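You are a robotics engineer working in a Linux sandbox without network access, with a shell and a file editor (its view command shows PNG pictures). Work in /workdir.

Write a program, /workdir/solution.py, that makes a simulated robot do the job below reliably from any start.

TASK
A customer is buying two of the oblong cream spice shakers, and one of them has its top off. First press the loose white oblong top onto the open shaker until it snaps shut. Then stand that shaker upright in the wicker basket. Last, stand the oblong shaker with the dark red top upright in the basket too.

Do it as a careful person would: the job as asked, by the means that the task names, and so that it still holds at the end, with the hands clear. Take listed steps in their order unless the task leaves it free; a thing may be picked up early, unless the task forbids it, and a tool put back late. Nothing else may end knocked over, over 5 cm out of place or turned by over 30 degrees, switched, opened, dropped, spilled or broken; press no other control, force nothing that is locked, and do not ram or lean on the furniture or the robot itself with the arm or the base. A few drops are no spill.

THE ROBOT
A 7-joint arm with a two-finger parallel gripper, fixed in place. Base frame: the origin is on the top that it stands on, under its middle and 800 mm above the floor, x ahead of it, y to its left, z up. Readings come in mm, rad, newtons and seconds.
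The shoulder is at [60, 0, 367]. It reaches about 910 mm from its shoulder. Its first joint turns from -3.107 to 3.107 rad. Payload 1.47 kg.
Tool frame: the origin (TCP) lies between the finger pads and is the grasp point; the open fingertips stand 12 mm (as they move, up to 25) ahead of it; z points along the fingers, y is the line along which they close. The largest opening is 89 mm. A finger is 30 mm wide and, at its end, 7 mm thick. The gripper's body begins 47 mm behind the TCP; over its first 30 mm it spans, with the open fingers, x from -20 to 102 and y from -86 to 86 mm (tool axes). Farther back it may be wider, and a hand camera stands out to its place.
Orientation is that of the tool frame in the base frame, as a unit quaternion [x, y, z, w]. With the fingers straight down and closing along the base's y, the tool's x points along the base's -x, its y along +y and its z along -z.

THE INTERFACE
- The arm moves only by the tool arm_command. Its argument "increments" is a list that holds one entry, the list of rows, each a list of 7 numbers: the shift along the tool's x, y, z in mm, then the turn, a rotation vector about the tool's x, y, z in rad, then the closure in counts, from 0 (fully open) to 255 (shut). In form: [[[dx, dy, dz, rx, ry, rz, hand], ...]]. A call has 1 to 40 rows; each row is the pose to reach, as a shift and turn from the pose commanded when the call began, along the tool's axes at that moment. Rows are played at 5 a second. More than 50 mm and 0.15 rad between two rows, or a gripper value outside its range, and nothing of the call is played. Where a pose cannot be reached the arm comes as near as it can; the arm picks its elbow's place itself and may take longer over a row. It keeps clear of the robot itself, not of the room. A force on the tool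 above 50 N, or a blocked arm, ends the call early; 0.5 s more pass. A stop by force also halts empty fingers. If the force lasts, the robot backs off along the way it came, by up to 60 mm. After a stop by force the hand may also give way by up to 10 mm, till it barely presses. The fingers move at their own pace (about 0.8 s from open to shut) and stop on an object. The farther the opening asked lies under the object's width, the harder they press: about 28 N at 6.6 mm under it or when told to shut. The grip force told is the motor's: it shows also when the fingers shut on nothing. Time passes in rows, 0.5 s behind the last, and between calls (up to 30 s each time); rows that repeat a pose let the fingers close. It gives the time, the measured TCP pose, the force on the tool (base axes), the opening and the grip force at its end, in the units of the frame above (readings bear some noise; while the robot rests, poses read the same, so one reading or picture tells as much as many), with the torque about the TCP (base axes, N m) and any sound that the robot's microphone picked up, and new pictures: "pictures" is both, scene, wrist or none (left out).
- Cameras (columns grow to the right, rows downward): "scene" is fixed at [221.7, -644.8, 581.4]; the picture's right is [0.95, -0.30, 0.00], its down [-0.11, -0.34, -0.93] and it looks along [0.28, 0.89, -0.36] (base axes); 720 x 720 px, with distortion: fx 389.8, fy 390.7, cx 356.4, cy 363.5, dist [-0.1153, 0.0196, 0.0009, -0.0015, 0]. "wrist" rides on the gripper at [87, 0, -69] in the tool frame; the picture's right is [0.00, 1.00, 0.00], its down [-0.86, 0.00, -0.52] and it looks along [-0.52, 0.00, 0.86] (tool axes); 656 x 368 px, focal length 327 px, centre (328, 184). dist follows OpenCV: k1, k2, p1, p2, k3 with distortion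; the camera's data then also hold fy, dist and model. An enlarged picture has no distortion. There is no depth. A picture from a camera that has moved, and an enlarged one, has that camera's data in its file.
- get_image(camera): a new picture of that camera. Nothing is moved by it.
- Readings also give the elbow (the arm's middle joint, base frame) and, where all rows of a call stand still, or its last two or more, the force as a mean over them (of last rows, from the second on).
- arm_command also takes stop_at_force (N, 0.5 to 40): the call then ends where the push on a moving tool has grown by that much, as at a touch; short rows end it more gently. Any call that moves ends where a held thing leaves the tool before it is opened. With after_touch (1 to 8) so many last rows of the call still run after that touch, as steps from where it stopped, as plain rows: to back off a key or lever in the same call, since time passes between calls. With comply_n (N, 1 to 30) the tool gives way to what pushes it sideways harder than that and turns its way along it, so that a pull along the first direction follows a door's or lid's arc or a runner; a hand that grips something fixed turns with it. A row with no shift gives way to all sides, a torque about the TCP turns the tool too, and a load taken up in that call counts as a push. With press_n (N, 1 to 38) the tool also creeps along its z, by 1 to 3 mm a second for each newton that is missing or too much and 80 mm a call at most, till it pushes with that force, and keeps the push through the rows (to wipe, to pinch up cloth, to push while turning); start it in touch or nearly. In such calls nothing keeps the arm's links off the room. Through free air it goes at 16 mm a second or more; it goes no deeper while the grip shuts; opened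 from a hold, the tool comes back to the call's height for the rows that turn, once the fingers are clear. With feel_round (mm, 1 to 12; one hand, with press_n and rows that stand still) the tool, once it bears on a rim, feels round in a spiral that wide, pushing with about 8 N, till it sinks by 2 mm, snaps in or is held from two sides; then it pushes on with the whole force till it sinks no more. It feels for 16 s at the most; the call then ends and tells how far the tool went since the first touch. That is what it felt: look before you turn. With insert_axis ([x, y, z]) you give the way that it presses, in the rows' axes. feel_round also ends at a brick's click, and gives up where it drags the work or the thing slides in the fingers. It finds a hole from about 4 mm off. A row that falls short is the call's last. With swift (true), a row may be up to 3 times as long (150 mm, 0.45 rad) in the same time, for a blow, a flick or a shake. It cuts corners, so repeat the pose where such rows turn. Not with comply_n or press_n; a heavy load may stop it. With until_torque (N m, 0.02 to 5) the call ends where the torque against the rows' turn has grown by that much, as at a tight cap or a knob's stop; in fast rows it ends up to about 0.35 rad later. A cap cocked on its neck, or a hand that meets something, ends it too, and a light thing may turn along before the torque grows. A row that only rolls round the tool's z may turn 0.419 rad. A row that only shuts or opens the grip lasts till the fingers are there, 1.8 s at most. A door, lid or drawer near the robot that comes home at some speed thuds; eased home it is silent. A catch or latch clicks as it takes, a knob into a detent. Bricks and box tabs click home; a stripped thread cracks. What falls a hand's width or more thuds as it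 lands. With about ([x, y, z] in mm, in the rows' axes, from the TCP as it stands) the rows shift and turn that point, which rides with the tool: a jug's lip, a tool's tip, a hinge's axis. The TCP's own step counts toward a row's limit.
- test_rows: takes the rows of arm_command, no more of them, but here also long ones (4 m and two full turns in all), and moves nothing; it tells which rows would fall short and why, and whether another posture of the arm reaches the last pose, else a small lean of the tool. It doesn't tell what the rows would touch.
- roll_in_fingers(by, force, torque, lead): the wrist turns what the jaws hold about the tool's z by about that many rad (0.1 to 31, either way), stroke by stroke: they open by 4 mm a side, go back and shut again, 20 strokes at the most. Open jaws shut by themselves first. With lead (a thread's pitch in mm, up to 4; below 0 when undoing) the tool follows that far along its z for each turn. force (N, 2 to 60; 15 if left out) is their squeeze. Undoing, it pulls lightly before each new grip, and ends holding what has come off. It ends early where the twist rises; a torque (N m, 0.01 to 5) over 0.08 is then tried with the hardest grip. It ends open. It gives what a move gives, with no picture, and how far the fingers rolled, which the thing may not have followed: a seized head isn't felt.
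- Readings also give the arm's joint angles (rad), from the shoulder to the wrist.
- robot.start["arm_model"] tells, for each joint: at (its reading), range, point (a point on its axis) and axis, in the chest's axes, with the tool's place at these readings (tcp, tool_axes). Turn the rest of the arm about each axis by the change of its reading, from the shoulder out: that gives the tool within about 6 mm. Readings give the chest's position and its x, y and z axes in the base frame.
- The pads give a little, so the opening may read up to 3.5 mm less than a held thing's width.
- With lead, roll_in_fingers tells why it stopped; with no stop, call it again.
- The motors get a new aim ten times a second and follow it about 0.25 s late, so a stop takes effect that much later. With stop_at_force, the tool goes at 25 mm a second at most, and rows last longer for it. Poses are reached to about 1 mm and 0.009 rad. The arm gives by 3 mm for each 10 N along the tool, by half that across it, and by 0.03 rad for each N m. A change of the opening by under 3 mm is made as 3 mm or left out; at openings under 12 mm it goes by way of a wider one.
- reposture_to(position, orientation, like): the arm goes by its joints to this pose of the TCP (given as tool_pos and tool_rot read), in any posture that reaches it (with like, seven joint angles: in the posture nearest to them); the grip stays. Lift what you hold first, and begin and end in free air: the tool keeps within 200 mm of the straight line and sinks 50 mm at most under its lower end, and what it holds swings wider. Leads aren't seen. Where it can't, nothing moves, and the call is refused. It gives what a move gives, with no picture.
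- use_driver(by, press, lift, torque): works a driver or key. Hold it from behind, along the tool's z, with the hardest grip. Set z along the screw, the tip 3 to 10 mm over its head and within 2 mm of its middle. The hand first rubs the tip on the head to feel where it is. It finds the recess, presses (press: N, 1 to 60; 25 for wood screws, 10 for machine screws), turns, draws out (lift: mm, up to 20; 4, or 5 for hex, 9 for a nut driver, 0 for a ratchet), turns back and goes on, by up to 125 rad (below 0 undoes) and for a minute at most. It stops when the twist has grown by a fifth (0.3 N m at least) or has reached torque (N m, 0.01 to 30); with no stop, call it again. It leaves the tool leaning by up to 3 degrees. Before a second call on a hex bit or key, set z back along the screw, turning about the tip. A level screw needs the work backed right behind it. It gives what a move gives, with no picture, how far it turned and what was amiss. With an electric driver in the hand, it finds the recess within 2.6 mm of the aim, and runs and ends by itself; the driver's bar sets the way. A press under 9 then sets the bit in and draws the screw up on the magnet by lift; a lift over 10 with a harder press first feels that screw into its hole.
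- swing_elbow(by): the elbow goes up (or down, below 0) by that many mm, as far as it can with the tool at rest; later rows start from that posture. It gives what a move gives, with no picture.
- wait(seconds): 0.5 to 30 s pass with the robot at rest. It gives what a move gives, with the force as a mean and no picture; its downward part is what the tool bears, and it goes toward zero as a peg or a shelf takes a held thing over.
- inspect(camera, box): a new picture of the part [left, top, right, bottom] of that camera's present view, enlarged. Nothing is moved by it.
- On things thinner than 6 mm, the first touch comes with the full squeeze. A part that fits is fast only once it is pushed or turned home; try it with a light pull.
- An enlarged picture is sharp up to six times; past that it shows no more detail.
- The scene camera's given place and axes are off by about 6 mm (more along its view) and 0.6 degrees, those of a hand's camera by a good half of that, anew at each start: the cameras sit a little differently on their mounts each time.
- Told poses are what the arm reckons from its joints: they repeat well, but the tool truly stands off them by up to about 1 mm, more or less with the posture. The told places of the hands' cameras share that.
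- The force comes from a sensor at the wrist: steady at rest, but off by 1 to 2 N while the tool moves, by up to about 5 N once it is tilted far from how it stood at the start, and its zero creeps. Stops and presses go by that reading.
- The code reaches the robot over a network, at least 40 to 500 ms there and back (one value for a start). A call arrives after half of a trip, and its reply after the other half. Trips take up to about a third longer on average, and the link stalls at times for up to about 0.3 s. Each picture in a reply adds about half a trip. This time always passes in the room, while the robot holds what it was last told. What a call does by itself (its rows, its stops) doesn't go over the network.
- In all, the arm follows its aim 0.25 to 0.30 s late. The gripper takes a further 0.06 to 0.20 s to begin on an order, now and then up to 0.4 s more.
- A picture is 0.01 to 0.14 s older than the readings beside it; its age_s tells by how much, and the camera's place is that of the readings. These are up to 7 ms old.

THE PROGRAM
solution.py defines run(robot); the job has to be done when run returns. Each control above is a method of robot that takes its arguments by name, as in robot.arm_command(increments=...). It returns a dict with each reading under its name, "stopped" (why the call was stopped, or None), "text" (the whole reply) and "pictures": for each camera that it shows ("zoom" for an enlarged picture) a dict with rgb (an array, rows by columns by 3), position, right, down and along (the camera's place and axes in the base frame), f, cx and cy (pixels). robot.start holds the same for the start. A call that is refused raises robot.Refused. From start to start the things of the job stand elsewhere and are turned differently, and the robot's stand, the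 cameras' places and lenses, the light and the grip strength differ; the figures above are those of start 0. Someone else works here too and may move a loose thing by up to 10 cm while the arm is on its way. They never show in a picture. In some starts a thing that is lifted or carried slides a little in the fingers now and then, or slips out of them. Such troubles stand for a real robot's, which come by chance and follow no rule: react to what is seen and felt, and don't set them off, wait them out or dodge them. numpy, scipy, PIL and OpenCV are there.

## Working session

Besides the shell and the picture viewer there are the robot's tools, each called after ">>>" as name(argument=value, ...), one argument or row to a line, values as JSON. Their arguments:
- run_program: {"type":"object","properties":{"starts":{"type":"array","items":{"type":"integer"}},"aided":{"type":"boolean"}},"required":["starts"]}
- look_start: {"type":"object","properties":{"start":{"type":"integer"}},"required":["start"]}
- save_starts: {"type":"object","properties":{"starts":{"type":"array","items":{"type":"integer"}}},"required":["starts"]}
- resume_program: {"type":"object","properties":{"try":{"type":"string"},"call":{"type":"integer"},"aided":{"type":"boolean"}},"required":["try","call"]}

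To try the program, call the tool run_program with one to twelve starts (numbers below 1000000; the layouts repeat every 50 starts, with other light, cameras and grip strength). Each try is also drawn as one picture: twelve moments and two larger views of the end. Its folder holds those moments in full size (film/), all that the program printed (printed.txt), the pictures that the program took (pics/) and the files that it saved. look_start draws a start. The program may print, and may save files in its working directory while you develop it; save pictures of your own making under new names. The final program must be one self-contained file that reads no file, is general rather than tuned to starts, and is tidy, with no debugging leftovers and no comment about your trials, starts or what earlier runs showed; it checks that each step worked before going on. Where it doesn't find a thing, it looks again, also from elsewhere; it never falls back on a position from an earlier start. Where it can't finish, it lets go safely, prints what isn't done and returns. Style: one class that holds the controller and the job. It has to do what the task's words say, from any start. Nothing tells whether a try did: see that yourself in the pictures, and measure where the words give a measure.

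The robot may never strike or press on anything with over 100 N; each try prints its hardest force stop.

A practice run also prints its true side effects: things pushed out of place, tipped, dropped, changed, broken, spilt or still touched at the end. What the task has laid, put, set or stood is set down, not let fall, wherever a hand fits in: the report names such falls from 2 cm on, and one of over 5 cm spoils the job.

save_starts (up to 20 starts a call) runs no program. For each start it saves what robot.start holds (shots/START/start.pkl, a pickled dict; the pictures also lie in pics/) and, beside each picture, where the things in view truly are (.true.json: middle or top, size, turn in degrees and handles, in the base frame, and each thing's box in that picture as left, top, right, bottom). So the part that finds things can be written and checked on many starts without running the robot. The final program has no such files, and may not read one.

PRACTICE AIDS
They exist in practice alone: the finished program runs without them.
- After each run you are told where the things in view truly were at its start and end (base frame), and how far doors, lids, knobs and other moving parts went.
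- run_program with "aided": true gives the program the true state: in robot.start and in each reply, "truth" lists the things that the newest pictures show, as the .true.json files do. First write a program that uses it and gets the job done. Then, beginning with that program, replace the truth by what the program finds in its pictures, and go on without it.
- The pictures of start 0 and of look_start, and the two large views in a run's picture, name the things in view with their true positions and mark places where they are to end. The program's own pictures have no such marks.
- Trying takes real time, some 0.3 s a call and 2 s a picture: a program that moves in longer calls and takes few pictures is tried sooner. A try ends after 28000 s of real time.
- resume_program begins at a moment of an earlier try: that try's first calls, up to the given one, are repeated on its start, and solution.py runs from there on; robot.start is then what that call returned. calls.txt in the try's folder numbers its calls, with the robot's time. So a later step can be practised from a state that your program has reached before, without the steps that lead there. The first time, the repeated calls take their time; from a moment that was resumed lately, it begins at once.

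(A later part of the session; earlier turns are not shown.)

>>> run_program(
  starts=[207,215,218,228,229,230,231,232,233,234,235,236],
)

```text
start 207: the program ran to its end; ended at 281 s after 169 calls; force stops 0; side effects: none; picture: runs/033_start207/film.png
truly, at the start (base frame, mm): paprika-labeled shaker middle [907.0, -152.0, 30.0], turned -99.0 degrees; wicker basket middle [570.0, -195.0, 41.0], turned 101.0 degrees; pepper-labeled shaker middle [220.0, -130.0, 30.0], turned -90.0 degrees; pepper-labeled shaker flap middle [220.0, -154.0, 65.0], turned to -0.0 degrees (shut 0.0, open 120.0); pepper-labeled shaker top middle [220.0, -130.0, 59.0], turned -90.0 degrees; coin middle [450.0, 10.0, 1.0], turned -90.0 degrees; coin middle [405.0, 10.0, 1.0], turned -20.0 degrees; scale power switch middle [548.0, 14.0, 22.0], slid to 0.0 (shut 0.0, open 8.0); sponge middle [310.0, 30.0, 16.0]; rubber stamp middle [410.0, 120.0, 39.0], turned 0.0 degrees; kitchen scale tare button middle [670.0, 14.0, 19.0], slid to -0.0 (shut 0.0, open 2.0)
truly, at the end (base frame, mm): paprika-labeled shaker middle [577.0, -238.0, 37.0], turned -167.0 degrees; wicker basket middle [570.0, -195.0, 41.0], turned 101.0 degrees; pepper-labeled shaker middle [560.0, -156.0, 37.0], turned 13.0 degrees; pepper-labeled shaker top middle [560.0, -156.0, 66.0], turned 13.0 degrees; pepper-labeled shaker flap middle [583.0, -151.0, 72.0], turned to -0.0 degrees (shut 0.0, open 120.0); paprika-labeled shaker top middle [577.0, -238.0, 66.0], turned 13.0 degrees; paprika-labeled shaker flap middle [595.0, -234.0, 72.0], turned to -0.0 degrees (shut 0.0, open 120.0); scale power switch middle [548.0, 14.0, 22.0], slid to 0.0 (shut 0.0, open 8.0); coin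 middle [450.0, 10.0, 1.0], turned -90.0 degrees; coin middle [405.0, 10.0, 1.0], turned -20.0 degrees; kitchen scale tare button middle [670.0, 14.0, 19.0], slid to -0.0 (shut 0.0, open 2.0); kitchen scale middle [615.0, 100.0, 9.0], turned 0.0 degrees; sponge middle [310.0, 30.0, 16.0]; rubber stamp middle [410.0, 120.0, 39.0], turned 0.0 degrees; marker cap middle [399.0, 189.0, 10.0], turned 8.0 degrees; salt-labeled shaker flap middle [866.0, 20.0, 65.0], turned to -0.0 degrees (shut 0.0, open 120.0)
truly, parts that move: pepper-labeled shaker flap turns from 0 (shut) to 120 (open) degrees: -0 at the start, -0 to -0 on the way, -0 at the end; scale power switch slides from 0 (shut) to 8 (open) mm: 0 at the start, 0 to 0 on the way, 0 at the end; kitchen scale tare button slides from 0 (shut) to 2 (open) mm: -0 at the start, -0 to -0 on the way, -0 at the end; spray bottle trigger turns from 0 (shut) to 20 (open) degrees: -0 at the start, -0 to -0 on the way, -0 at the end; paprika-labeled shaker flap turns from 0 (shut) to 120 (open) degrees: -0 at the start, -0 to -0 on the way, -0 at the end; salt-labeled shaker flap turns from 0 (shut) to 120 (open) degrees: -0 at the start, -0 to -0 on the way, -0 at the end; dial turns from 0 (shut) to 355 (open) degrees: 0 at the start, 0 to 0 on the way, 0 at the end; cash box key turns from 0 (shut) to 90 (open) degrees: 0 at the start, 0 to 0 on the way, 0 at the end
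Done.
calls 169 time 280.8

start 215: the program ran to its end; ended at 314 s after 174 calls; force stops 0; side effects: none; picture: runs/033_start215/film.png
truly, at the start (base frame, mm): paprika-labeled shaker middle [882.0, -112.0, 30.0], turned -171.0 degrees; wicker basket middle [449.0, -190.0, 41.0], turned 4.0 degrees; pepper-labeled shaker middle [220.0, -130.0, 30.0], turned -90.0 degrees; pepper-labeled shaker top middle [220.0, -130.0, 59.0], turned -90.0 degrees; sponge middle [310.0, 30.0, 16.0]; coin middle [405.0, 10.0, 1.0], turned -20.0 degrees; rubber stamp middle [410.0, 120.0, 39.0], turned 0.0 degrees; pepper-labeled shaker flap middle [220.0, -154.0, 65.0], turned to -0.0 degrees (shut 0.0, open 120.0); coin middle [450.0, 10.0, 1.0], turned -90.0 degrees; spray bottle middle [270.0, 200.0, 135.0], turned -80.0 degrees; scale power switch middle [548.0, 14.0, 22.0], slid to 0.0 (shut 0.0, open 8.0); marker cap middle [399.0, 189.0, 10.0], turned 8.0 degrees; kitchen scale middle [615.0, 100.0, 9.0], turned 0.0 degrees; kitchen scale tare button middle [670.0, 14.0, 19.0], slid to -0.0 (shut 0.0, open 2.0)
truly, at the end (base frame, mm): paprika-labeled shaker middle [488.0, -187.0, 37.0], turned 94.0 degrees; wicker basket middle [449.0, -190.0, 41.0], turned 4.0 degrees; pepper-labeled shaker middle [404.0, -193.0, 37.0], turned -87.0 degrees; pepper-labeled shaker flap middle [405.0, -217.0, 72.0], turned to -0.0 degrees (shut 0.0, open 120.0); pepper-labeled shaker top middle [404.0, -193.0, 66.0], turned -87.0 degrees; paprika-labeled shaker flap middle [489.0, -206.0, 72.0], turned to -0.0 degrees (shut 0.0, open 120.0); paprika-labeled shaker top middle [488.0, -187.0, 66.0], turned -86.0 degrees; coin middle [405.0, 10.0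, 1.0], turned -20.0 degrees; coin middle [450.0, 10.0, 1.0], turned -90.0 degrees; sponge middle [310.0, 30.0, 16.0]; scale power switch middle [548.0, 14.0, 22.0], slid to 0.0 (shut 0.0, open 8.0); rubber stamp middle [410.0, 120.0, 39.0], turned 0.0 degrees; kitchen scale middle [615.0, 100.0, 9.0], turned 0.0 degrees; marker cap middle [399.0, 189.0, 10.0], turned 8.0 degrees; spray bottle middle [270.0, 200.0, 135.0], turned -80.0 degrees
truly, parts that move: pepper-labeled shaker flap turns from 0 (shut) to 120 (open) degrees: -0 at the start, -0 to -0 on the way, -0 at the end; scale power switch slides from 0 (shut) to 8 (open) mm: 0 at the start, 0 to 0 on the way, 0 at the end; kitchen scale tare button slides from 0 (shut) to 2 (open) mm: -0 at the start, -0 to -0 on the way, -0 at the end; paprika-labeled shaker flap turns from 0 (shut) to 120 (open) degrees: -0 at the start, -0 to -0 on the way, -0 at the end; salt-labeled shaker flap turns from 0 (shut) to 120 (open) degrees: -0 at the start, -0 to -0 on the way, -0 at the end; dial turns from 0 (shut) to 355 (open) degrees: 0 at the start, 0 to 0 on the way, 0 at the end; spray bottle trigger turns from 0 (shut) to 20 (open) degrees: -0 at the start, -0 to -0 on the way, -0 at the end; cash box key turns from 0 (shut) to 90 (open) degrees: 0 at the start, 0 to 0 on the way, 0 at the end
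Done.
calls 174 time 313.7

start 218: the program ran to its end; ended at 368 s after 196 calls; force stops 0; side effects: none; picture: runs/033_start218/film.png
truly, at the start (base frame, mm): paprika-labeled shaker middle [894.0, -77.0, 30.0], turned -63.0 degrees; wicker basket middle [486.0, -17.0, 41.0], turned 179.0 degrees; pepper-labeled shaker middle [270.0, 20.0, 30.0], turned -90.0 degrees; spray bottle trigger middle [314.0, 386.0, 225.0], turned to -0.0 degrees (shut 0.0, open 20.0); spray bottle middle [320.0, 350.0, 135.0], turned -80.0 degrees; rubber stamp middle [460.0, 270.0, 39.0], turned 0.0 degrees; marker cap middle [449.0, 339.0, 10.0], turned 8.0 degrees; marker pen middle [442.0, 390.0, 9.0], turned 8.0 degrees; sponge middle [360.0, 180.0, 16.0]; paper bag middle [250.0, 570.0, 98.0]; coin middle [455.0, 160.0, 1.0], turned -20.0 degrees; cash box key middle [630.0, 457.0, 37.0], turned to 0.0 degrees (shut 0.0, open 90.0); coin middle [500.0, 160.0, 1.0], turned -90.0 degrees; cash box lid middle [630.0, 547.0, 76.0], turned to -0.0 degrees (shut 0.0, open 105.0); ink pad middle [190.0, 310.0, 7.0], turned -90.0 degrees; scale power switch middle [598.0, 164.0, 22.0], slid to 0.0 (shut 0.0, open 8.0)
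truly, at the end (base frame, mm): paprika-labeled shaker middle [527.0, -16.0, 37.0], turned -88.0 degrees; wicker basket middle [486.0, -17.0, 41.0], turned 179.0 degrees; pepper-labeled shaker middle [442.0, -18.0, 37.0], turned 91.0 degrees; pepper-labeled shaker flap middle [441.0, 5.0, 72.0], turned to -0.0 degrees (shut 0.0, open 120.0); pepper-labeled shaker top middle [442.0, -18.0, 66.0], turned 91.0 degrees; paprika-labeled shaker flap middle [527.0, 3.0, 72.0], turned to -0.0 degrees (shut 0.0, open 120.0); paprika-labeled shaker top middle [527.0, -16.0, 66.0], turned 90.0 degrees; coin middle [455.0, 160.0, 1.0], turned -20.0 degrees; coin middle [500.0, 160.0, 1.0], turned -90.0 degrees; sponge middle [360.0, 180.0, 16.0]; rubber stamp middle [460.0, 270.0, 39.0], turned 0.0 degrees; kitchen scale middle [665.0, 250.0, 9.0], turned 0.0 degrees; spray bottle middle [320.0, 350.0, 135.0], turned -80.0 degrees; marker cap middle [449.0, 339.0, 10.0], turned 8.0 degrees
truly, parts that move: spray bottle trigger turns from 0 (shut) to 20 (open) degrees: -0 at the start, -0 to -0 on the way, -0 at the end; cash box key turns from 0 (shut) to 90 (open) degrees: 0 at the start, 0 to 0 on the way, 0 at the end; cash box lid turns from 0 (shut) to 105 (open) degrees: -0 at the start, -0 to -0 on the way, -0 at the end; scale power switch slides from 0 (shut) to 8 (open) mm: 0 at the start, 0 to 0 on the way, 0 at the end; pepper-labeled shaker flap turns from 0 (shut) to 120 (open) degrees: -0 at the start, -0 to -0 on the way, -0 at the end; paprika-labeled shaker flap turns from 0 (shut) to 120 (open) degrees: -0 at the start, -0 to -0 on the way, -0 at the end; salt-labeled shaker flap turns from 0 (shut) to 120 (open) degrees: -0 at the start, -0 to -0 on the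 way, -0 at the end; kitchen scale tare button slides from 0 (shut) to 2 (open) mm: -0 at the start, -0 to -0 on the way, -0 at the end
Trouble: the open shaker is not where it was
Done.
calls 196 time 368.2

start 228: the program ran to its end; ended at 346 s after 178 calls; force stops 0; side effects: wicker basket was pushed out of place; picture: runs/033_start228/film.png
truly, at the start (base frame, mm): paprika-labeled shaker middle [772.0, -80.0, 30.0], turned 108.0 degrees; wicker basket middle [534.0, -51.0, 41.0], turned -162.0 degrees; pepper-labeled shaker middle [270.0, 20.0, 30.0], turned -90.0 degrees; pepper-labeled shaker flap middle [270.0, -4.0, 65.0], turned to -0.0 degrees (shut 0.0, open 120.0); pepper-labeled shaker top middle [270.0, 20.0, 59.0], turned -90.0 degrees
truly, at the end (base frame, mm): paprika-labeled shaker middle [620.0, -58.0, 37.0], turned 117.0 degrees; wicker basket middle [585.0, -77.0, 41.0], turned -152.0 degrees; pepper-labeled shaker middle [539.0, -84.0, 37.0], turned 108.0 degrees; pepper-labeled shaker flap middle [532.0, -62.0, 72.0], turned to -0.0 degrees (shut 0.0, open 120.0); pepper-labeled shaker top middle [539.0, -84.0, 66.0], turned 108.0 degrees; paprika-labeled shaker flap middle [611.0, -42.0, 72.0], turned to -0.0 degrees (shut 0.0, open 120.0); paprika-labeled shaker top middle [620.0, -58.0, 66.0], turned 118.0 degrees; coin middle [500.0, 160.0, 1.0], turned -90.0 degrees; coin middle [455.0, 160.0, 1.0], turned -20.0 degrees; scale power switch middle [598.0, 164.0, 22.0], slid to 0.0 (shut 0.0, open 8.0); sponge middle [360.0, 180.0, 16.0]; kitchen scale tare button middle [720.0, 164.0, 19.0], slid to -0.0 (shut 0.0, open 2.0); rubber stamp middle [460.0, 270.0, 39.0], turned 0.0 degrees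; kitchen scale middle [665.0, 250.0, 9.0], turned 0.0 degrees
truly, parts that move: pepper-labeled shaker flap turns from 0 (shut) to 120 (open) degrees: -0 at the start, -0 to -0 on the way, -0 at the end; scale power switch slides from 0 (shut) to 8 (open) mm: 0 at the start, 0 to 0 on the way, 0 at the end; spray bottle trigger turns from 0 (shut) to 20 (open) degrees: -0 at the start, -0 to -0 on the way, -0 at the end; paprika-labeled shaker flap turns from 0 (shut) to 120 (open) degrees: -0 at the start, -0 to -0 on the way, -0 at the end; salt-labeled shaker flap turns from 0 (shut) to 120 (open) degrees: -0 at the start, -0 to -0 on the way, -0 at the end; kitchen scale tare button slides from 0 (shut) to 2 (open) mm: -0 at the start, -0 to -0 on the way, -0 at the end; cash box key turns from 0 (shut) to 90 (open) degrees: 0 at the start, 0 to 0 on the way, 0 at the end; dial turns from 0 (shut) to 355 (open) degrees: 0 at the start, 0 to 0 on the way, 0 at the end
Done.
calls 178 time 346.2

start 229: the program ran to its end; ended at 331 s after 172 calls; force stops 0; side effects: none; picture: runs/033_start229/film.png
truly, at the start (base frame, mm): paprika-labeled shaker middle [878.0, -97.0, 30.0], turned -25.0 degrees; wicker basket middle [477.0, 1.0, 41.0], turned -178.0 degrees; pepper-labeled shaker middle [270.0, 20.0, 30.0], turned -90.0 degrees; spray bottle trigger middle [314.0, 386.0, 225.0], turned to -0.0 degrees (shut 0.0, open 20.0); spray bottle middle [320.0, 350.0, 135.0], turned -80.0 degrees; rubber stamp middle [460.0, 270.0, 39.0], turned 0.0 degrees; sponge middle [360.0, 180.0, 16.0]; marker cap middle [449.0, 339.0, 10.0], turned 8.0 degrees; marker pen middle [442.0, 390.0, 9.0], turned 8.0 degrees; coin middle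 [455.0, 160.0, 1.0], turned -20.0 degrees; pepper-labeled shaker top middle [270.0, 20.0, 59.0], turned -90.0 degrees; coin middle [500.0, 160.0, 1.0], turned -90.0 degrees; ink pad middle [190.0, 310.0, 7.0], turned -90.0 degrees; pepper-labeled shaker flap middle [270.0, -4.0, 65.0], turned to -0.0 degrees (shut 0.0, open 120.0); scale power switch middle [598.0, 164.0, 22.0], slid to 0.0 (shut 0.0, open 8.0)
truly, at the end (base frame, mm): paprika-labeled shaker middle [516.0, 3.0, 37.0], turned -86.0 degrees; wicker basket middle [477.0, 1.0, 41.0], turned -178.0 degrees; pepper-labeled shaker middle [434.0, -2.0, 37.0], turned 93.0 degrees; pepper-labeled shaker flap middle [432.0, 22.0, 72.0], turned to -0.0 degrees (shut 0.0, open 120.0); pepper-labeled shaker top middle [434.0, -2.0, 66.0], turned 93.0 degrees; paprika-labeled shaker flap middle [515.0, 22.0, 72.0], turned to -0.0 degrees (shut 0.0, open 120.0); paprika-labeled shaker top middle [516.0, 3.0, 66.0], turned 93.0 degrees; coin middle [455.0, 160.0, 1.0], turned -20.0 degrees; coin middle [500.0, 160.0, 1.0], turned -90.0 degrees; sponge middle [360.0, 180.0, 16.0]; rubber stamp middle [460.0, 270.0, 39.0], turned 0.0 degrees; kitchen scale middle [665.0, 250.0, 9.0], turned 0.0 degrees; marker cap middle [449.0, 339.0, 10.0], turned 8.0 degrees; spray bottle middle [320.0, 350.0, 135.0], turned -80.0 degrees; spray bottle trigger middle [314.0, 386.0, 225.0], turned to -0.0 degrees (shut 0.0, open 20.0)
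truly, parts that move: spray bottle trigger turns from 0 (shut) to 20 (open) degrees: -0 at the start, -0 to -0 on the way, -0 at the end; pepper-labeled shaker flap turns from 0 (shut) to 120 (open) degrees: -0 at the start, -0 to -0 on the way, -0 at the end; scale power switch slides from 0 (shut) to 8 (open) mm: 0 at the start, 0 to 0 on the way, 0 at the end; paprika-labeled shaker flap turns from 0 (shut) to 120 (open) degrees: -0 at the start, -0 to -0 on the way, -0 at the end; salt-labeled shaker flap turns from 0 (shut) to 120 (open) degrees: -0 at the start, -0 to -0 on the way, -0 at the end; kitchen scale tare button slides from 0 (shut) to 2 (open) mm: -0 at the start, -0 to -0 on the way, -0 at the end; cash box key turns from 0 (shut) to 90 (open) degrees: 0 at the start, 0 to 0 on the way, 0 at the end; dial turns from 0 (shut) to 355 (open) degrees: 0 at the start, 0 to 0 on the way, 0 at the end
Done.
calls 172 time 331.3

start 230: the program ran to its end; ended at 1336 s after 580 calls; force stops 0; side effects: none; picture: runs/033_start230/film.png
truly, at the start (base frame, mm): paprika-labeled shaker middle [747.0, 482.0, 30.0], turned 98.0 degrees; wicker basket middle [469.0, 209.0, 41.0], turned 136.0 degrees; pepper-labeled shaker middle [247.0, 64.0, 30.0], turned -45.0 degrees; spray bottle trigger middle [19.0, 353.0, 225.0], turned to -0.0 degrees (shut 0.0, open 20.0); spray bottle middle [49.0, 332.0, 135.0], turned -35.0 degrees; cash box lid middle [129.0, 691.0, 76.0], turned to -0.0 degrees (shut 0.0, open 105.0); cash box key middle [193.0, 627.0, 37.0], turned to 0.0 degrees (shut 0.0, open 90.0); marker pen middle [107.0, 447.0, 9.0], turned 53.0 degrees; marker cap middle [148.0, 416.0, 10.0], turned 53.0 degrees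; rubber stamp middle [205.0, 375.0, 39.0], turned 45.0 degrees; cash box middle [127.0, 693.0, 27.0], turned 45.0 degrees; paper bag middle [-156.0, 438.0, 98.0]; kitchen scale middle [364.0, 506.0, 9.0], turned 45.0 degrees; scale power switch middle [377.0, 398.0, 22.0], slid to 0.0 (shut 0.0, open 8.0); sponge middle [198.0, 240.0, 16.0]; coin middle [311.0, 325.0, 1.0], turned -45.0 degrees
truly, at the end (base frame, mm): paprika-labeled shaker middle [747.0, 482.0, 30.0], turned 98.0 degrees; wicker basket middle [469.0, 209.0, 41.0], turned 136.0 degrees; pepper-labeled shaker middle [247.0, 64.0, 30.0], turned -45.0 degrees; salt-labeled shaker flap middle [598.0, 627.0, 65.0], turned to -0.0 degrees (shut 0.0, open 120.0); salt-labeled shaker top middle [583.0, 640.0, 59.0], turned -41.0 degrees; salt-labeled shaker middle [583.0, 640.0, 30.0], turned -41.0 degrees; serving bowl middle [675.0, 760.0, 30.0], turned -45.0 degrees; paprika-labeled shaker top middle [650.0, 467.0, 8.0], turned -45.0 degrees; paprika-labeled shaker flap middle [664.0, 454.0, 14.0], turned to -0.0 degrees (shut 0.0, open 120.0); custard bowl lid middle [497.0, 790.0, 6.0], turned 45.0 degrees; dial middle [374.0, 714.0, 48.0], turned to 0.0 degrees (shut 0.0, open 355.0); kitchen timer middle [374.0, 714.0, 17.0], turned 45.0 degrees; kitchen scale middle [364.0, 506.0, 9.0], turned 45.0 degrees; custard bowl middle [579.0, 891.0, 23.0], turned 45.0 degrees; mixing bowl lid middle [808.0, 903.0, 79.0], turned 45.0 degrees; mixing bowl middle [806.0, 905.0, 40.0], turned 45.0 degrees
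truly, parts that move: spray bottle trigger turns from 0 (shut) to 20 (open) degrees: -0 at the start, -0 to -0 on the way, -0 at the end; cash box lid turns from 0 (shut) to 105 (open) degrees: -0 at the start, -0 to -0 on the way, -0 at the end; cash box key turns from 0 (shut) to 90 (open) degrees: 0 at the start, 0 to 0 on the way, 0 at the end; scale power switch slides from 0 (shut) to 8 (open) mm: 0 at the start, 0 to 0 on the way, 0 at the end; pepper-labeled shaker flap turns from 0 (shut) to 120 (open) degrees: -0 at the start, -0 to -0 on the way, -0 at the end; paprika-labeled shaker flap turns from 0 (shut) to 120 (open) degrees: -0 at the start, -0 to -0 on the way, -0 at the end; salt-labeled shaker flap turns from 0 (shut) to 120 (open) degrees: -0 at the start, -0 to -0 on the way, -0 at the end; kitchen scale tare button slides from 0 (shut) to 2 (open) mm: -0 at the start, -0 to -0 on the way, -0 at the end
Trouble: the open shaker is not in sight
Trouble: the open shaker is not in sight
Trouble: the open shaker is not in sight
Trouble: missed the open shaker
Trouble: the open shaker is not in sight
Trouble: the open shaker is not in sight
Trouble: the open shaker is not in sight
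Trouble: the open shaker is not in sight
Not done: press the white top onto the open shaker; stand the white-topped shaker in the basket; stand the red-topped shaker in the basket
calls 580 time 1335.9

start 231: the program ran to its end; ended at 252 s after 150 calls; force stops 0; side effects: none; picture: runs/033_start231/film.png
truly, at the start (base frame, mm): paprika-labeled shaker middle [738.0, 89.0, 30.0], turned -103.0 degrees; wicker basket middle [500.0, 0.0, 41.0], turned 0.0 degrees; pepper-labeled shaker middle [270.0, 20.0, 30.0], turned -90.0 degrees; spray bottle trigger middle [314.0, 386.0, 225.0], turned to -0.0 degrees (shut 0.0, open 20.0); pepper-labeled shaker top middle [270.0, 20.0, 59.0], turned -90.0 degrees; sponge middle [360.0, 180.0, 16.0]; pepper-labeled shaker flap middle [270.0, -4.0, 65.0], turned to -0.0 degrees (shut 0.0, open 120.0); coin middle [455.0, 160.0, 1.0], turned -20.0 degrees; rubber stamp middle [460.0, 270.0, 39.0], turned 0.0 degrees; coin middle [500.0, 160.0, 1.0], turned -90.0 degrees; spray bottle middle [320.0, 350.0, 135.0], turned -80.0 degrees; scale power switch middle [598.0, 164.0, 22.0], slid to 0.0 (shut 0.0, open 8.0); marker cap middle [449.0, 339.0, 10.0], turned 8.0 degrees; kitchen scale middle [665.0, 250.0, 9.0], turned 0.0 degrees; marker pen middle [442.0, 390.0, 9.0], turned 8.0 degrees; kitchen scale tare button middle [720.0, 164.0, 19.0], slid to -0.0 (shut 0.0, open 2.0)
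truly, at the end (base frame, mm): paprika-labeled shaker middle [541.0, 0.0, 37.0], turned 90.0 degrees; wicker basket middle [500.0, 0.0, 41.0], turned 0.0 degrees; pepper-labeled shaker middle [457.0, 0.0, 37.0], turned -91.0 degrees; pepper-labeled shaker flap middle [457.0, -24.0, 72.0], turned to -0.0 degrees (shut 0.0, open 120.0); pepper-labeled shaker top middle [457.0, 0.0, 66.0], turned -91.0 degrees; paprika-labeled shaker flap middle [541.0, 19.0, 72.0], turned to -0.0 degrees (shut 0.0, open 120.0); paprika-labeled shaker top middle [541.0, 0.0, 66.0], turned 90.0 degrees; coin middle [455.0, 160.0, 1.0], turned -20.0 degrees; coin middle [500.0, 160.0, 1.0], turned -90.0 degrees; scale power switch middle [598.0, 164.0, 22.0], slid to 0.0 (shut 0.0, open 8.0); sponge middle [360.0, 180.0, 16.0]; rubber stamp middle [460.0, 270.0, 39.0], turned 0.0 degrees; kitchen scale middle [665.0, 250.0, 9.0], turned 0.0 degrees; marker cap middle [449.0, 339.0, 10.0], turned 8.0 degrees; spray bottle middle [320.0, 350.0, 135.0], turned -80.0 degrees; spray bottle trigger middle [314.0, 386.0, 225.0], turned to -0.0 degrees (shut 0.0, open 20.0)
truly, parts that move: spray bottle trigger turns from 0 (shut) to 20 (open) degrees: -0 at the start, -0 to -0 on the way, -0 at the end; pepper-labeled shaker flap turns from 0 (shut) to 120 (open) degrees: -0 at the start, -0 to -0 on the way, -0 at the end; scale power switch slides from 0 (shut) to 8 (open) mm: 0 at the start, 0 to 0 on the way, 0 at the end; kitchen scale tare button slides from 0 (shut) to 2 (open) mm: -0 at the start, -0 to -0 on the way, -0 at the end; paprika-labeled shaker flap turns from 0 (shut) to 120 (open) degrees: -0 at the start, -0 to -0 on the way, -0 at the end; salt-labeled shaker flap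 turns from 0 (shut) to 120 (open) degrees: -0 at the start, -0 to -0 on the way, -0 at the end; cash box key turns from 0 (shut) to 90 (open) degrees: 0 at the start, 0 to 0 on the way, 0 at the end; dial turns from 0 (shut) to 355 (open) degrees: 0 at the start, 0 to 0 on the way, 0 at the end
Done.
calls 150 time 252.0

start 232: the program ran to its end; ended at 346 s after 192 calls; force stops 0; side effects: none; picture: runs/033_start232/film.png
truly, at the start (base frame, mm): paprika-labeled shaker middle [828.0, 193.0, 30.0], turned -45.0 degrees; wicker basket middle [474.0, -20.0, 41.0], turned 8.0 degrees; pepper-labeled shaker middle [270.0, 20.0, 30.0], turned -90.0 degrees; spray bottle trigger middle [314.0, 386.0, 225.0], turned to -0.0 degrees (shut 0.0, open 20.0); spray bottle middle [320.0, 350.0, 135.0], turned -80.0 degrees; paper bag middle [250.0, 570.0, 98.0]; ink pad middle [190.0, 310.0, 7.0], turned -90.0 degrees; rubber stamp middle [460.0, 270.0, 39.0], turned 0.0 degrees; price card middle [195.0, 435.0, 0.0], turned 0.0 degrees; sponge middle [360.0, 180.0, 16.0]; marker cap middle [449.0, 339.0, 10.0], turned 8.0 degrees; marker pen middle [442.0, 390.0, 9.0], turned 8.0 degrees
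truly, at the end (base frame, mm): paprika-labeled shaker middle [512.0, -14.0, 37.0], turned -83.0 degrees; wicker basket middle [474.0, -20.0, 41.0], turned 8.0 degrees; pepper-labeled shaker middle [429.0, -25.0, 37.0], turned 97.0 degrees; pepper-labeled shaker flap middle [426.0, -1.0, 72.0], turned to -0.0 degrees (shut 0.0, open 120.0); pepper-labeled shaker top middle [429.0, -25.0, 66.0], turned 97.0 degrees; paprika-labeled shaker flap middle [515.0, -33.0, 72.0], turned to -0.0 degrees (shut 0.0, open 120.0); paprika-labeled shaker top middle [512.0, -14.0, 66.0], turned -83.0 degrees; coin middle [455.0, 160.0, 1.0], turned -20.0 degrees; coin middle [500.0, 160.0, 1.0], turned -90.0 degrees; sponge middle [360.0, 180.0, 16.0]; rubber stamp middle [460.0, 270.0, 39.0], turned 0.0 degrees; kitchen scale middle [665.0, 250.0, 9.0], turned 0.0 degrees; marker cap middle [449.0, 339.0, 10.0], turned 8.0 degrees; spray bottle middle [320.0, 350.0, 135.0], turned -80.0 degrees; spray bottle trigger middle [314.0, 386.0, 225.0], turned to -0.0 degrees (shut 0.0, open 20.0)
truly, parts that move: spray bottle trigger turns from 0 (shut) to 20 (open) degrees: -0 at the start, -0 to -0 on the way, -0 at the end; pepper-labeled shaker flap turns from 0 (shut) to 120 (open) degrees: -0 at the start, -0 to -0 on the way, -0 at the end; scale power switch slides from 0 (shut) to 8 (open) mm: 0 at the start, 0 to 0 on the way, 0 at the end; paprika-labeled shaker flap turns from 0 (shut) to 120 (open) degrees: -0 at the start, -0 to 0.1 on the way, -0 at the end; salt-labeled shaker flap turns from 0 (shut) to 120 (open) degrees: -0 at the start, -0 to -0 on the way, -0 at the end; kitchen scale tare button slides from 0 (shut) to 2 (open) mm: -0 at the start, -0 to -0 on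 the way, -0 at the end; cash box key turns from 0 (shut) to 90 (open) degrees: 0 at the start, 0 to 0 on the way, 0 at the end; dial turns from 0 (shut) to 355 (open) degrees: 0 at the start, 0 to 0 on the way, 0 at the end
Done.
calls 192 time 346.1

start 233: the program ran to its end; ended at 263 s after 143 calls; force stops 0; side effects: none; picture: runs/033_start233/film.png
truly, at the start (base frame, mm): paprika-labeled shaker middle [676.0, 45.0, 30.0], turned 96.0 degrees; wicker basket middle [482.0, -58.0, 41.0], turned 4.0 degrees; pepper-labeled shaker middle [270.0, 20.0, 30.0], turned -90.0 degrees; spray bottle trigger middle [314.0, 386.0, 225.0], turned to -0.0 degrees (shut 0.0, open 20.0); pepper-labeled shaker top middle [270.0, 20.0, 59.0], turned -90.0 degrees; pepper-labeled shaker flap middle [270.0, -4.0, 65.0], turned to -0.0 degrees (shut 0.0, open 120.0); sponge middle [360.0, 180.0, 16.0]; spray bottle middle [320.0, 350.0, 135.0], turned -80.0 degrees; coin middle [455.0, 160.0, 1.0], turned -20.0 degrees; rubber stamp middle [460.0, 270.0, 39.0], turned 0.0 degrees; coin middle [500.0, 160.0, 1.0], turned -90.0 degrees; scale power switch middle [598.0, 164.0, 22.0], slid to 0.0 (shut 0.0, open 8.0)
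truly, at the end (base frame, mm): paprika-labeled shaker middle [522.0, -54.0, 37.0], turned 93.0 degrees; wicker basket middle [482.0, -58.0, 41.0], turned 4.0 degrees; pepper-labeled shaker middle [438.0, -60.0, 37.0], turned 94.0 degrees; pepper-labeled shaker flap middle [437.0, -36.0, 72.0], turned to -0.0 degrees (shut 0.0, open 120.0); pepper-labeled shaker top middle [438.0, -60.0, 66.0], turned 94.0 degrees; paprika-labeled shaker flap middle [523.0, -73.0, 72.0], turned to -0.0 degrees (shut 0.0, open 120.0); paprika-labeled shaker top middle [522.0, -54.0, 66.0], turned -87.0 degrees; coin middle [455.0, 160.0, 1.0], turned -20.0 degrees; coin middle [500.0, 160.0, 1.0], turned -90.0 degrees; sponge middle [360.0, 180.0, 16.0]; scale power switch middle [598.0, 164.0, 22.0], slid to 0.0 (shut 0.0, open 8.0); rubber stamp middle [460.0, 270.0, 39.0], turned 0.0 degrees; kitchen scale tare button middle [720.0, 164.0, 19.0], slid to -0.0 (shut 0.0, open 2.0); kitchen scale middle [665.0, 250.0, 9.0], turned 0.0 degrees; spray bottle middle [320.0, 350.0, 135.0], turned -80.0 degrees; marker cap middle [449.0, 339.0, 10.0], turned 8.0 degrees
truly, parts that move: spray bottle trigger turns from 0 (shut) to 20 (open) degrees: -0 at the start, -0 to -0 on the way, -0 at the end; pepper-labeled shaker flap turns from 0 (shut) to 120 (open) degrees: -0 at the start, -0 to -0 on the way, -0 at the end; scale power switch slides from 0 (shut) to 8 (open) mm: 0 at the start, 0 to 0 on the way, 0 at the end; paprika-labeled shaker flap turns from 0 (shut) to 120 (open) degrees: -0 at the start, -0 to -0 on the way, -0 at the end; salt-labeled shaker flap turns from 0 (shut) to 120 (open) degrees: -0 at the start, -0 to -0 on the way, -0 at the end; kitchen scale tare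 button slides from 0 (shut) to 2 (open) mm: -0 at the start, -0 to -0 on the way, -0 at the end; cash box key turns from 0 (shut) to 90 (open) degrees: 0 at the start, 0 to 0 on the way, 0 at the end; dial turns from 0 (shut) to 355 (open) degrees: 0 at the start, 0 to 0 on the way, 0 at the end
Done.
calls 143 time 263.1

start 234: the program ran to its end; ended at 313 s after 173 calls; force stops 0; side effects: none; picture: runs/033_start234/film.png
truly, at the start (base frame, mm): paprika-labeled shaker middle [738.0, -119.0, 30.0], turned -72.0 degrees; wicker basket middle [501.0, -62.0, 41.0], turned -3.0 degrees; pepper-labeled shaker middle [270.0, 20.0, 30.0], turned -90.0 degrees; spray bottle trigger middle [314.0, 386.0, 225.0], turned to -0.0 degrees (shut 0.0, open 20.0); rubber stamp middle [460.0, 270.0, 39.0], turned 0.0 degrees; spray bottle middle [320.0, 350.0, 135.0], turned -80.0 degrees; scale power switch middle [598.0, 164.0, 22.0], slid to 0.0 (shut 0.0, open 8.0); coin middle [500.0, 160.0, 1.0], turned -90.0 degrees; coin middle [455.0, 160.0, 1.0], turned -20.0 degrees; sponge middle [360.0, 180.0, 16.0]; marker cap middle [449.0, 339.0, 10.0], turned 8.0 degrees; kitchen scale middle [665.0, 250.0, 9.0], turned 0.0 degrees; marker pen middle [442.0, 390.0, 9.0], turned 8.0 degrees; pepper-labeled shaker top middle [270.0, 20.0, 59.0], turned -90.0 degrees; kitchen scale tare button middle [720.0, 164.0, 19.0], slid to -0.0 (shut 0.0, open 2.0); pepper-labeled shaker flap middle [270.0, -4.0, 65.0], turned to -0.0 degrees (shut 0.0, open 120.0)
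truly, at the end (base frame, mm): paprika-labeled shaker middle [541.0, -65.0, 37.0], turned -94.0 degrees; wicker basket middle [501.0, -62.0, 41.0], turned -3.0 degrees; pepper-labeled shaker middle [460.0, -58.0, 37.0], turned 87.0 degrees; pepper-labeled shaker flap middle [462.0, -35.0, 72.0], turned to -0.0 degrees (shut 0.0, open 120.0); pepper-labeled shaker top middle [460.0, -58.0, 66.0], turned 87.0 degrees; paprika-labeled shaker flap middle [542.0, -46.0, 72.0], turned to -0.0 degrees (shut 0.0, open 120.0); paprika-labeled shaker top middle [541.0, -65.0, 66.0], turned 86.0 degrees; coin middle [455.0, 160.0, 1.0], turned -20.0 degrees; coin middle [500.0, 160.0, 1.0], turned -90.0 degrees; scale power switch middle [598.0, 164.0, 22.0], slid to 0.0 (shut 0.0, open 8.0); sponge middle [360.0, 180.0, 16.0]; rubber stamp middle [460.0, 270.0, 39.0], turned 0.0 degrees; kitchen scale middle [665.0, 250.0, 9.0], turned 0.0 degrees; marker cap middle [449.0, 339.0, 10.0], turned 8.0 degrees; spray bottle middle [320.0, 350.0, 135.0], turned -80.0 degrees
truly, parts that move: spray bottle trigger turns from 0 (shut) to 20 (open) degrees: -0 at the start, -0 to -0 on the way, -0 at the end; scale power switch slides from 0 (shut) to 8 (open) mm: 0 at the start, 0 to 0 on the way, 0 at the end; kitchen scale tare button slides from 0 (shut) to 2 (open) mm: -0 at the start, -0 to -0 on the way, -0 at the end; pepper-labeled shaker flap turns from 0 (shut) to 120 (open) degrees: -0 at the start, -0 to -0 on the way, -0 at the end; paprika-labeled shaker flap turns from 0 (shut) to 120 (open) degrees: -0 at the start, -0 to -0 on the way, -0 at the end; salt-labeled shaker flap turns from 0 (shut) to 120 (open) degrees: -0 at the start, -0 to -0 on the way, -0 at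 the end; cash box key turns from 0 (shut) to 90 (open) degrees: 0 at the start, 0 to 0 on the way, 0 at the end; dial turns from 0 (shut) to 355 (open) degrees: 0 at the start, 0 to 0 on the way, 0 at the end
Done.
calls 173 time 312.7

start 235: the program ran to its end; ended at 356 s after 199 calls; force stops 0; side effects: none; picture: runs/033_start235/film.png
truly, at the start (base frame, mm): paprika-labeled shaker middle [881.0, -109.0, 30.0], turned 62.0 degrees; wicker basket middle [500.0, 0.0, 41.0], turned 0.0 degrees; pepper-labeled shaker middle [270.0, 20.0, 30.0], turned -90.0 degrees; spray bottle middle [320.0, 350.0, 135.0], turned -80.0 degrees; rubber stamp middle [460.0, 270.0, 39.0], turned 0.0 degrees; sponge middle [360.0, 180.0, 16.0]; coin middle [455.0, 160.0, 1.0], turned -20.0 degrees; coin middle [500.0, 160.0, 1.0], turned -90.0 degrees; marker cap middle [449.0, 339.0, 10.0], turned 8.0 degrees; scale power switch middle [598.0, 164.0, 22.0], slid to 0.0 (shut 0.0, open 8.0); pepper-labeled shaker top middle [270.0, 20.0, 59.0], turned -90.0 degrees; marker pen middle [442.0, 390.0, 9.0], turned 8.0 degrees; pepper-labeled shaker flap middle [270.0, -4.0, 65.0], turned to -0.0 degrees (shut 0.0, open 120.0); kitchen scale middle [665.0, 250.0, 9.0], turned 0.0 degrees; ink pad middle [190.0, 310.0, 7.0], turned -90.0 degrees; kitchen scale tare button middle [720.0, 164.0, 19.0], slid to -0.0 (shut 0.0, open 2.0)
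truly, at the end (base frame, mm): paprika-labeled shaker middle [541.0, 2.0, 37.0], turned -89.0 degrees; wicker basket middle [500.0, 0.0, 41.0], turned 0.0 degrees; pepper-labeled shaker middle [456.0, 1.0, 37.0], turned 91.0 degrees; pepper-labeled shaker flap middle [455.0, 24.0, 72.0], turned to -0.0 degrees (shut 0.0, open 120.0); pepper-labeled shaker top middle [456.0, 1.0, 66.0], turned 91.0 degrees; paprika-labeled shaker flap middle [540.0, 20.0, 72.0], turned to -0.0 degrees (shut 0.0, open 120.0); paprika-labeled shaker top middle [541.0, 2.0, 66.0], turned 90.0 degrees; coin middle [455.0, 160.0, 1.0], turned -20.0 degrees; coin middle [500.0, 160.0, 1.0], turned -90.0 degrees; sponge middle [360.0, 180.0, 16.0]; scale power switch middle [598.0, 164.0, 22.0], slid to 0.0 (shut 0.0, open 8.0); rubber stamp middle [460.0, 270.0, 39.0], turned 0.0 degrees; kitchen scale middle [665.0, 250.0, 9.0], turned 0.0 degrees; marker cap middle [449.0, 339.0, 10.0], turned 8.0 degrees; spray bottle middle [320.0, 350.0, 135.0], turned -80.0 degrees; marker pen middle [442.0, 390.0, 9.0], turned 8.0 degrees
truly, parts that move: scale power switch slides from 0 (shut) to 8 (open) mm: 0 at the start, 0 to 0 on the way, 0 at the end; pepper-labeled shaker flap turns from 0 (shut) to 120 (open) degrees: -0 at the start, -0 to -0 on the way, -0 at the end; kitchen scale tare button slides from 0 (shut) to 2 (open) mm: -0 at the start, -0 to -0 on the way, -0 at the end; paprika-labeled shaker flap turns from 0 (shut) to 120 (open) degrees: -0 at the start, -0 to -0 on the way, -0 at the end; salt-labeled shaker flap turns from 0 (shut) to 120 (open) degrees: -0 at the start, -0 to -0 on the way, -0 at the end; cash box key turns from 0 (shut) to 90 (open) degrees: 0 at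 the start, 0 to 0 on the way, 0 at the end; dial turns from 0 (shut) to 355 (open) degrees: 0 at the start, 0 to 0 on the way, 0 at the end; cash box lid turns from 0 (shut) to 105 (open) degrees: -0 at the start, -0 to -0 on the way, -0 at the end
Trouble: the open shaker is not where it was
Done.
calls 199 time 356.4

start 236: the program ran to its end; ended at 278 s after 165 calls; force stops 0; side effects: none; picture: runs/033_start236/film.png
truly, at the start (base frame, mm): paprika-labeled shaker middle [784.0, -88.0, 30.0], turned -139.0 degrees; wicker basket middle [500.0, 0.0, 41.0], turned 0.0 degrees; pepper-labeled shaker middle [270.0, 20.0, 30.0], turned -90.0 degrees; spray bottle trigger middle [314.0, 386.0, 225.0], turned to -0.0 degrees (shut 0.0, open 20.0); spray bottle middle [320.0, 350.0, 135.0], turned -80.0 degrees; sponge middle [360.0, 180.0, 16.0]; rubber stamp middle [460.0, 270.0, 39.0], turned 0.0 degrees; marker cap middle [449.0, 339.0, 10.0], turned 8.0 degrees; ink pad middle [190.0, 310.0, 7.0], turned -90.0 degrees; marker pen middle [442.0, 390.0, 9.0], turned 8.0 degrees; coin middle [455.0, 160.0, 1.0], turned -20.0 degrees; pepper-labeled shaker top middle [270.0, 20.0, 59.0], turned -90.0 degrees; price card middle [195.0, 435.0, 0.0], turned 0.0 degrees; paper bag middle [250.0, 570.0, 98.0]; coin middle [500.0, 160.0, 1.0], turned -90.0 degrees; pepper-labeled shaker flap middle [270.0, -4.0, 65.0], turned to -0.0 degrees (shut 0.0, open 120.0)
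truly, at the end (base frame, mm): paprika-labeled shaker middle [539.0, 0.0, 37.0], turned 91.0 degrees; wicker basket middle [500.0, 0.0, 41.0], turned 0.0 degrees; pepper-labeled shaker middle [456.0, -2.0, 37.0], turned 92.0 degrees; pepper-labeled shaker flap middle [455.0, 21.0, 72.0], turned to -0.0 degrees (shut 0.0, open 120.0); pepper-labeled shaker top middle [456.0, -2.0, 66.0], turned 92.0 degrees; paprika-labeled shaker flap middle [539.0, 19.0, 72.0], turned to -0.0 degrees (shut 0.0, open 120.0); paprika-labeled shaker top middle [539.0, 0.0, 66.0], turned 91.0 degrees; coin middle [455.0, 160.0, 1.0], turned -20.0 degrees; coin middle [500.0, 160.0, 1.0], turned -90.0 degrees; sponge middle [360.0, 180.0, 16.0]; scale power switch middle [598.0, 164.0, 22.0], slid to 0.0 (shut 0.0, open 8.0); rubber stamp middle [460.0, 270.0, 39.0], turned 0.0 degrees; kitchen scale middle [665.0, 250.0, 9.0], turned 0.0 degrees; marker cap middle [449.0, 339.0, 10.0], turned 8.0 degrees; spray bottle middle [320.0, 350.0, 135.0], turned -80.0 degrees; spray bottle trigger middle [314.0, 386.0, 225.0], turned to -0.0 degrees (shut 0.0, open 20.0)
truly, parts that move: spray bottle trigger turns from 0 (shut) to 20 (open) degrees: -0 at the start, -0 to -0 on the way, -0 at the end; pepper-labeled shaker flap turns from 0 (shut) to 120 (open) degrees: -0 at the start, -0 to -0 on the way, -0 at the end; scale power switch slides from 0 (shut) to 8 (open) mm: 0 at the start, 0 to 0 on the way, 0 at the end; paprika-labeled shaker flap turns from 0 (shut) to 120 (open) degrees: -0 at the start, -0 to -0 on the way, -0 at the end; salt-labeled shaker flap turns from 0 (shut) to 120 (open) degrees: -0 at the start, -0 to -0 on the way, -0 at the end; kitchen scale tare button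 slides from 0 (shut) to 2 (open) mm: -0 at the start, -0 to -0 on the way, -0 at the end; cash box key turns from 0 (shut) to 90 (open) degrees: 0 at the start, 0 to 0 on the way, 0 at the end; dial turns from 0 (shut) to 355 (open) degrees: 0 at the start, 0 to 0 on the way, 0 at the end
Done.
calls 165 time 278.4
```

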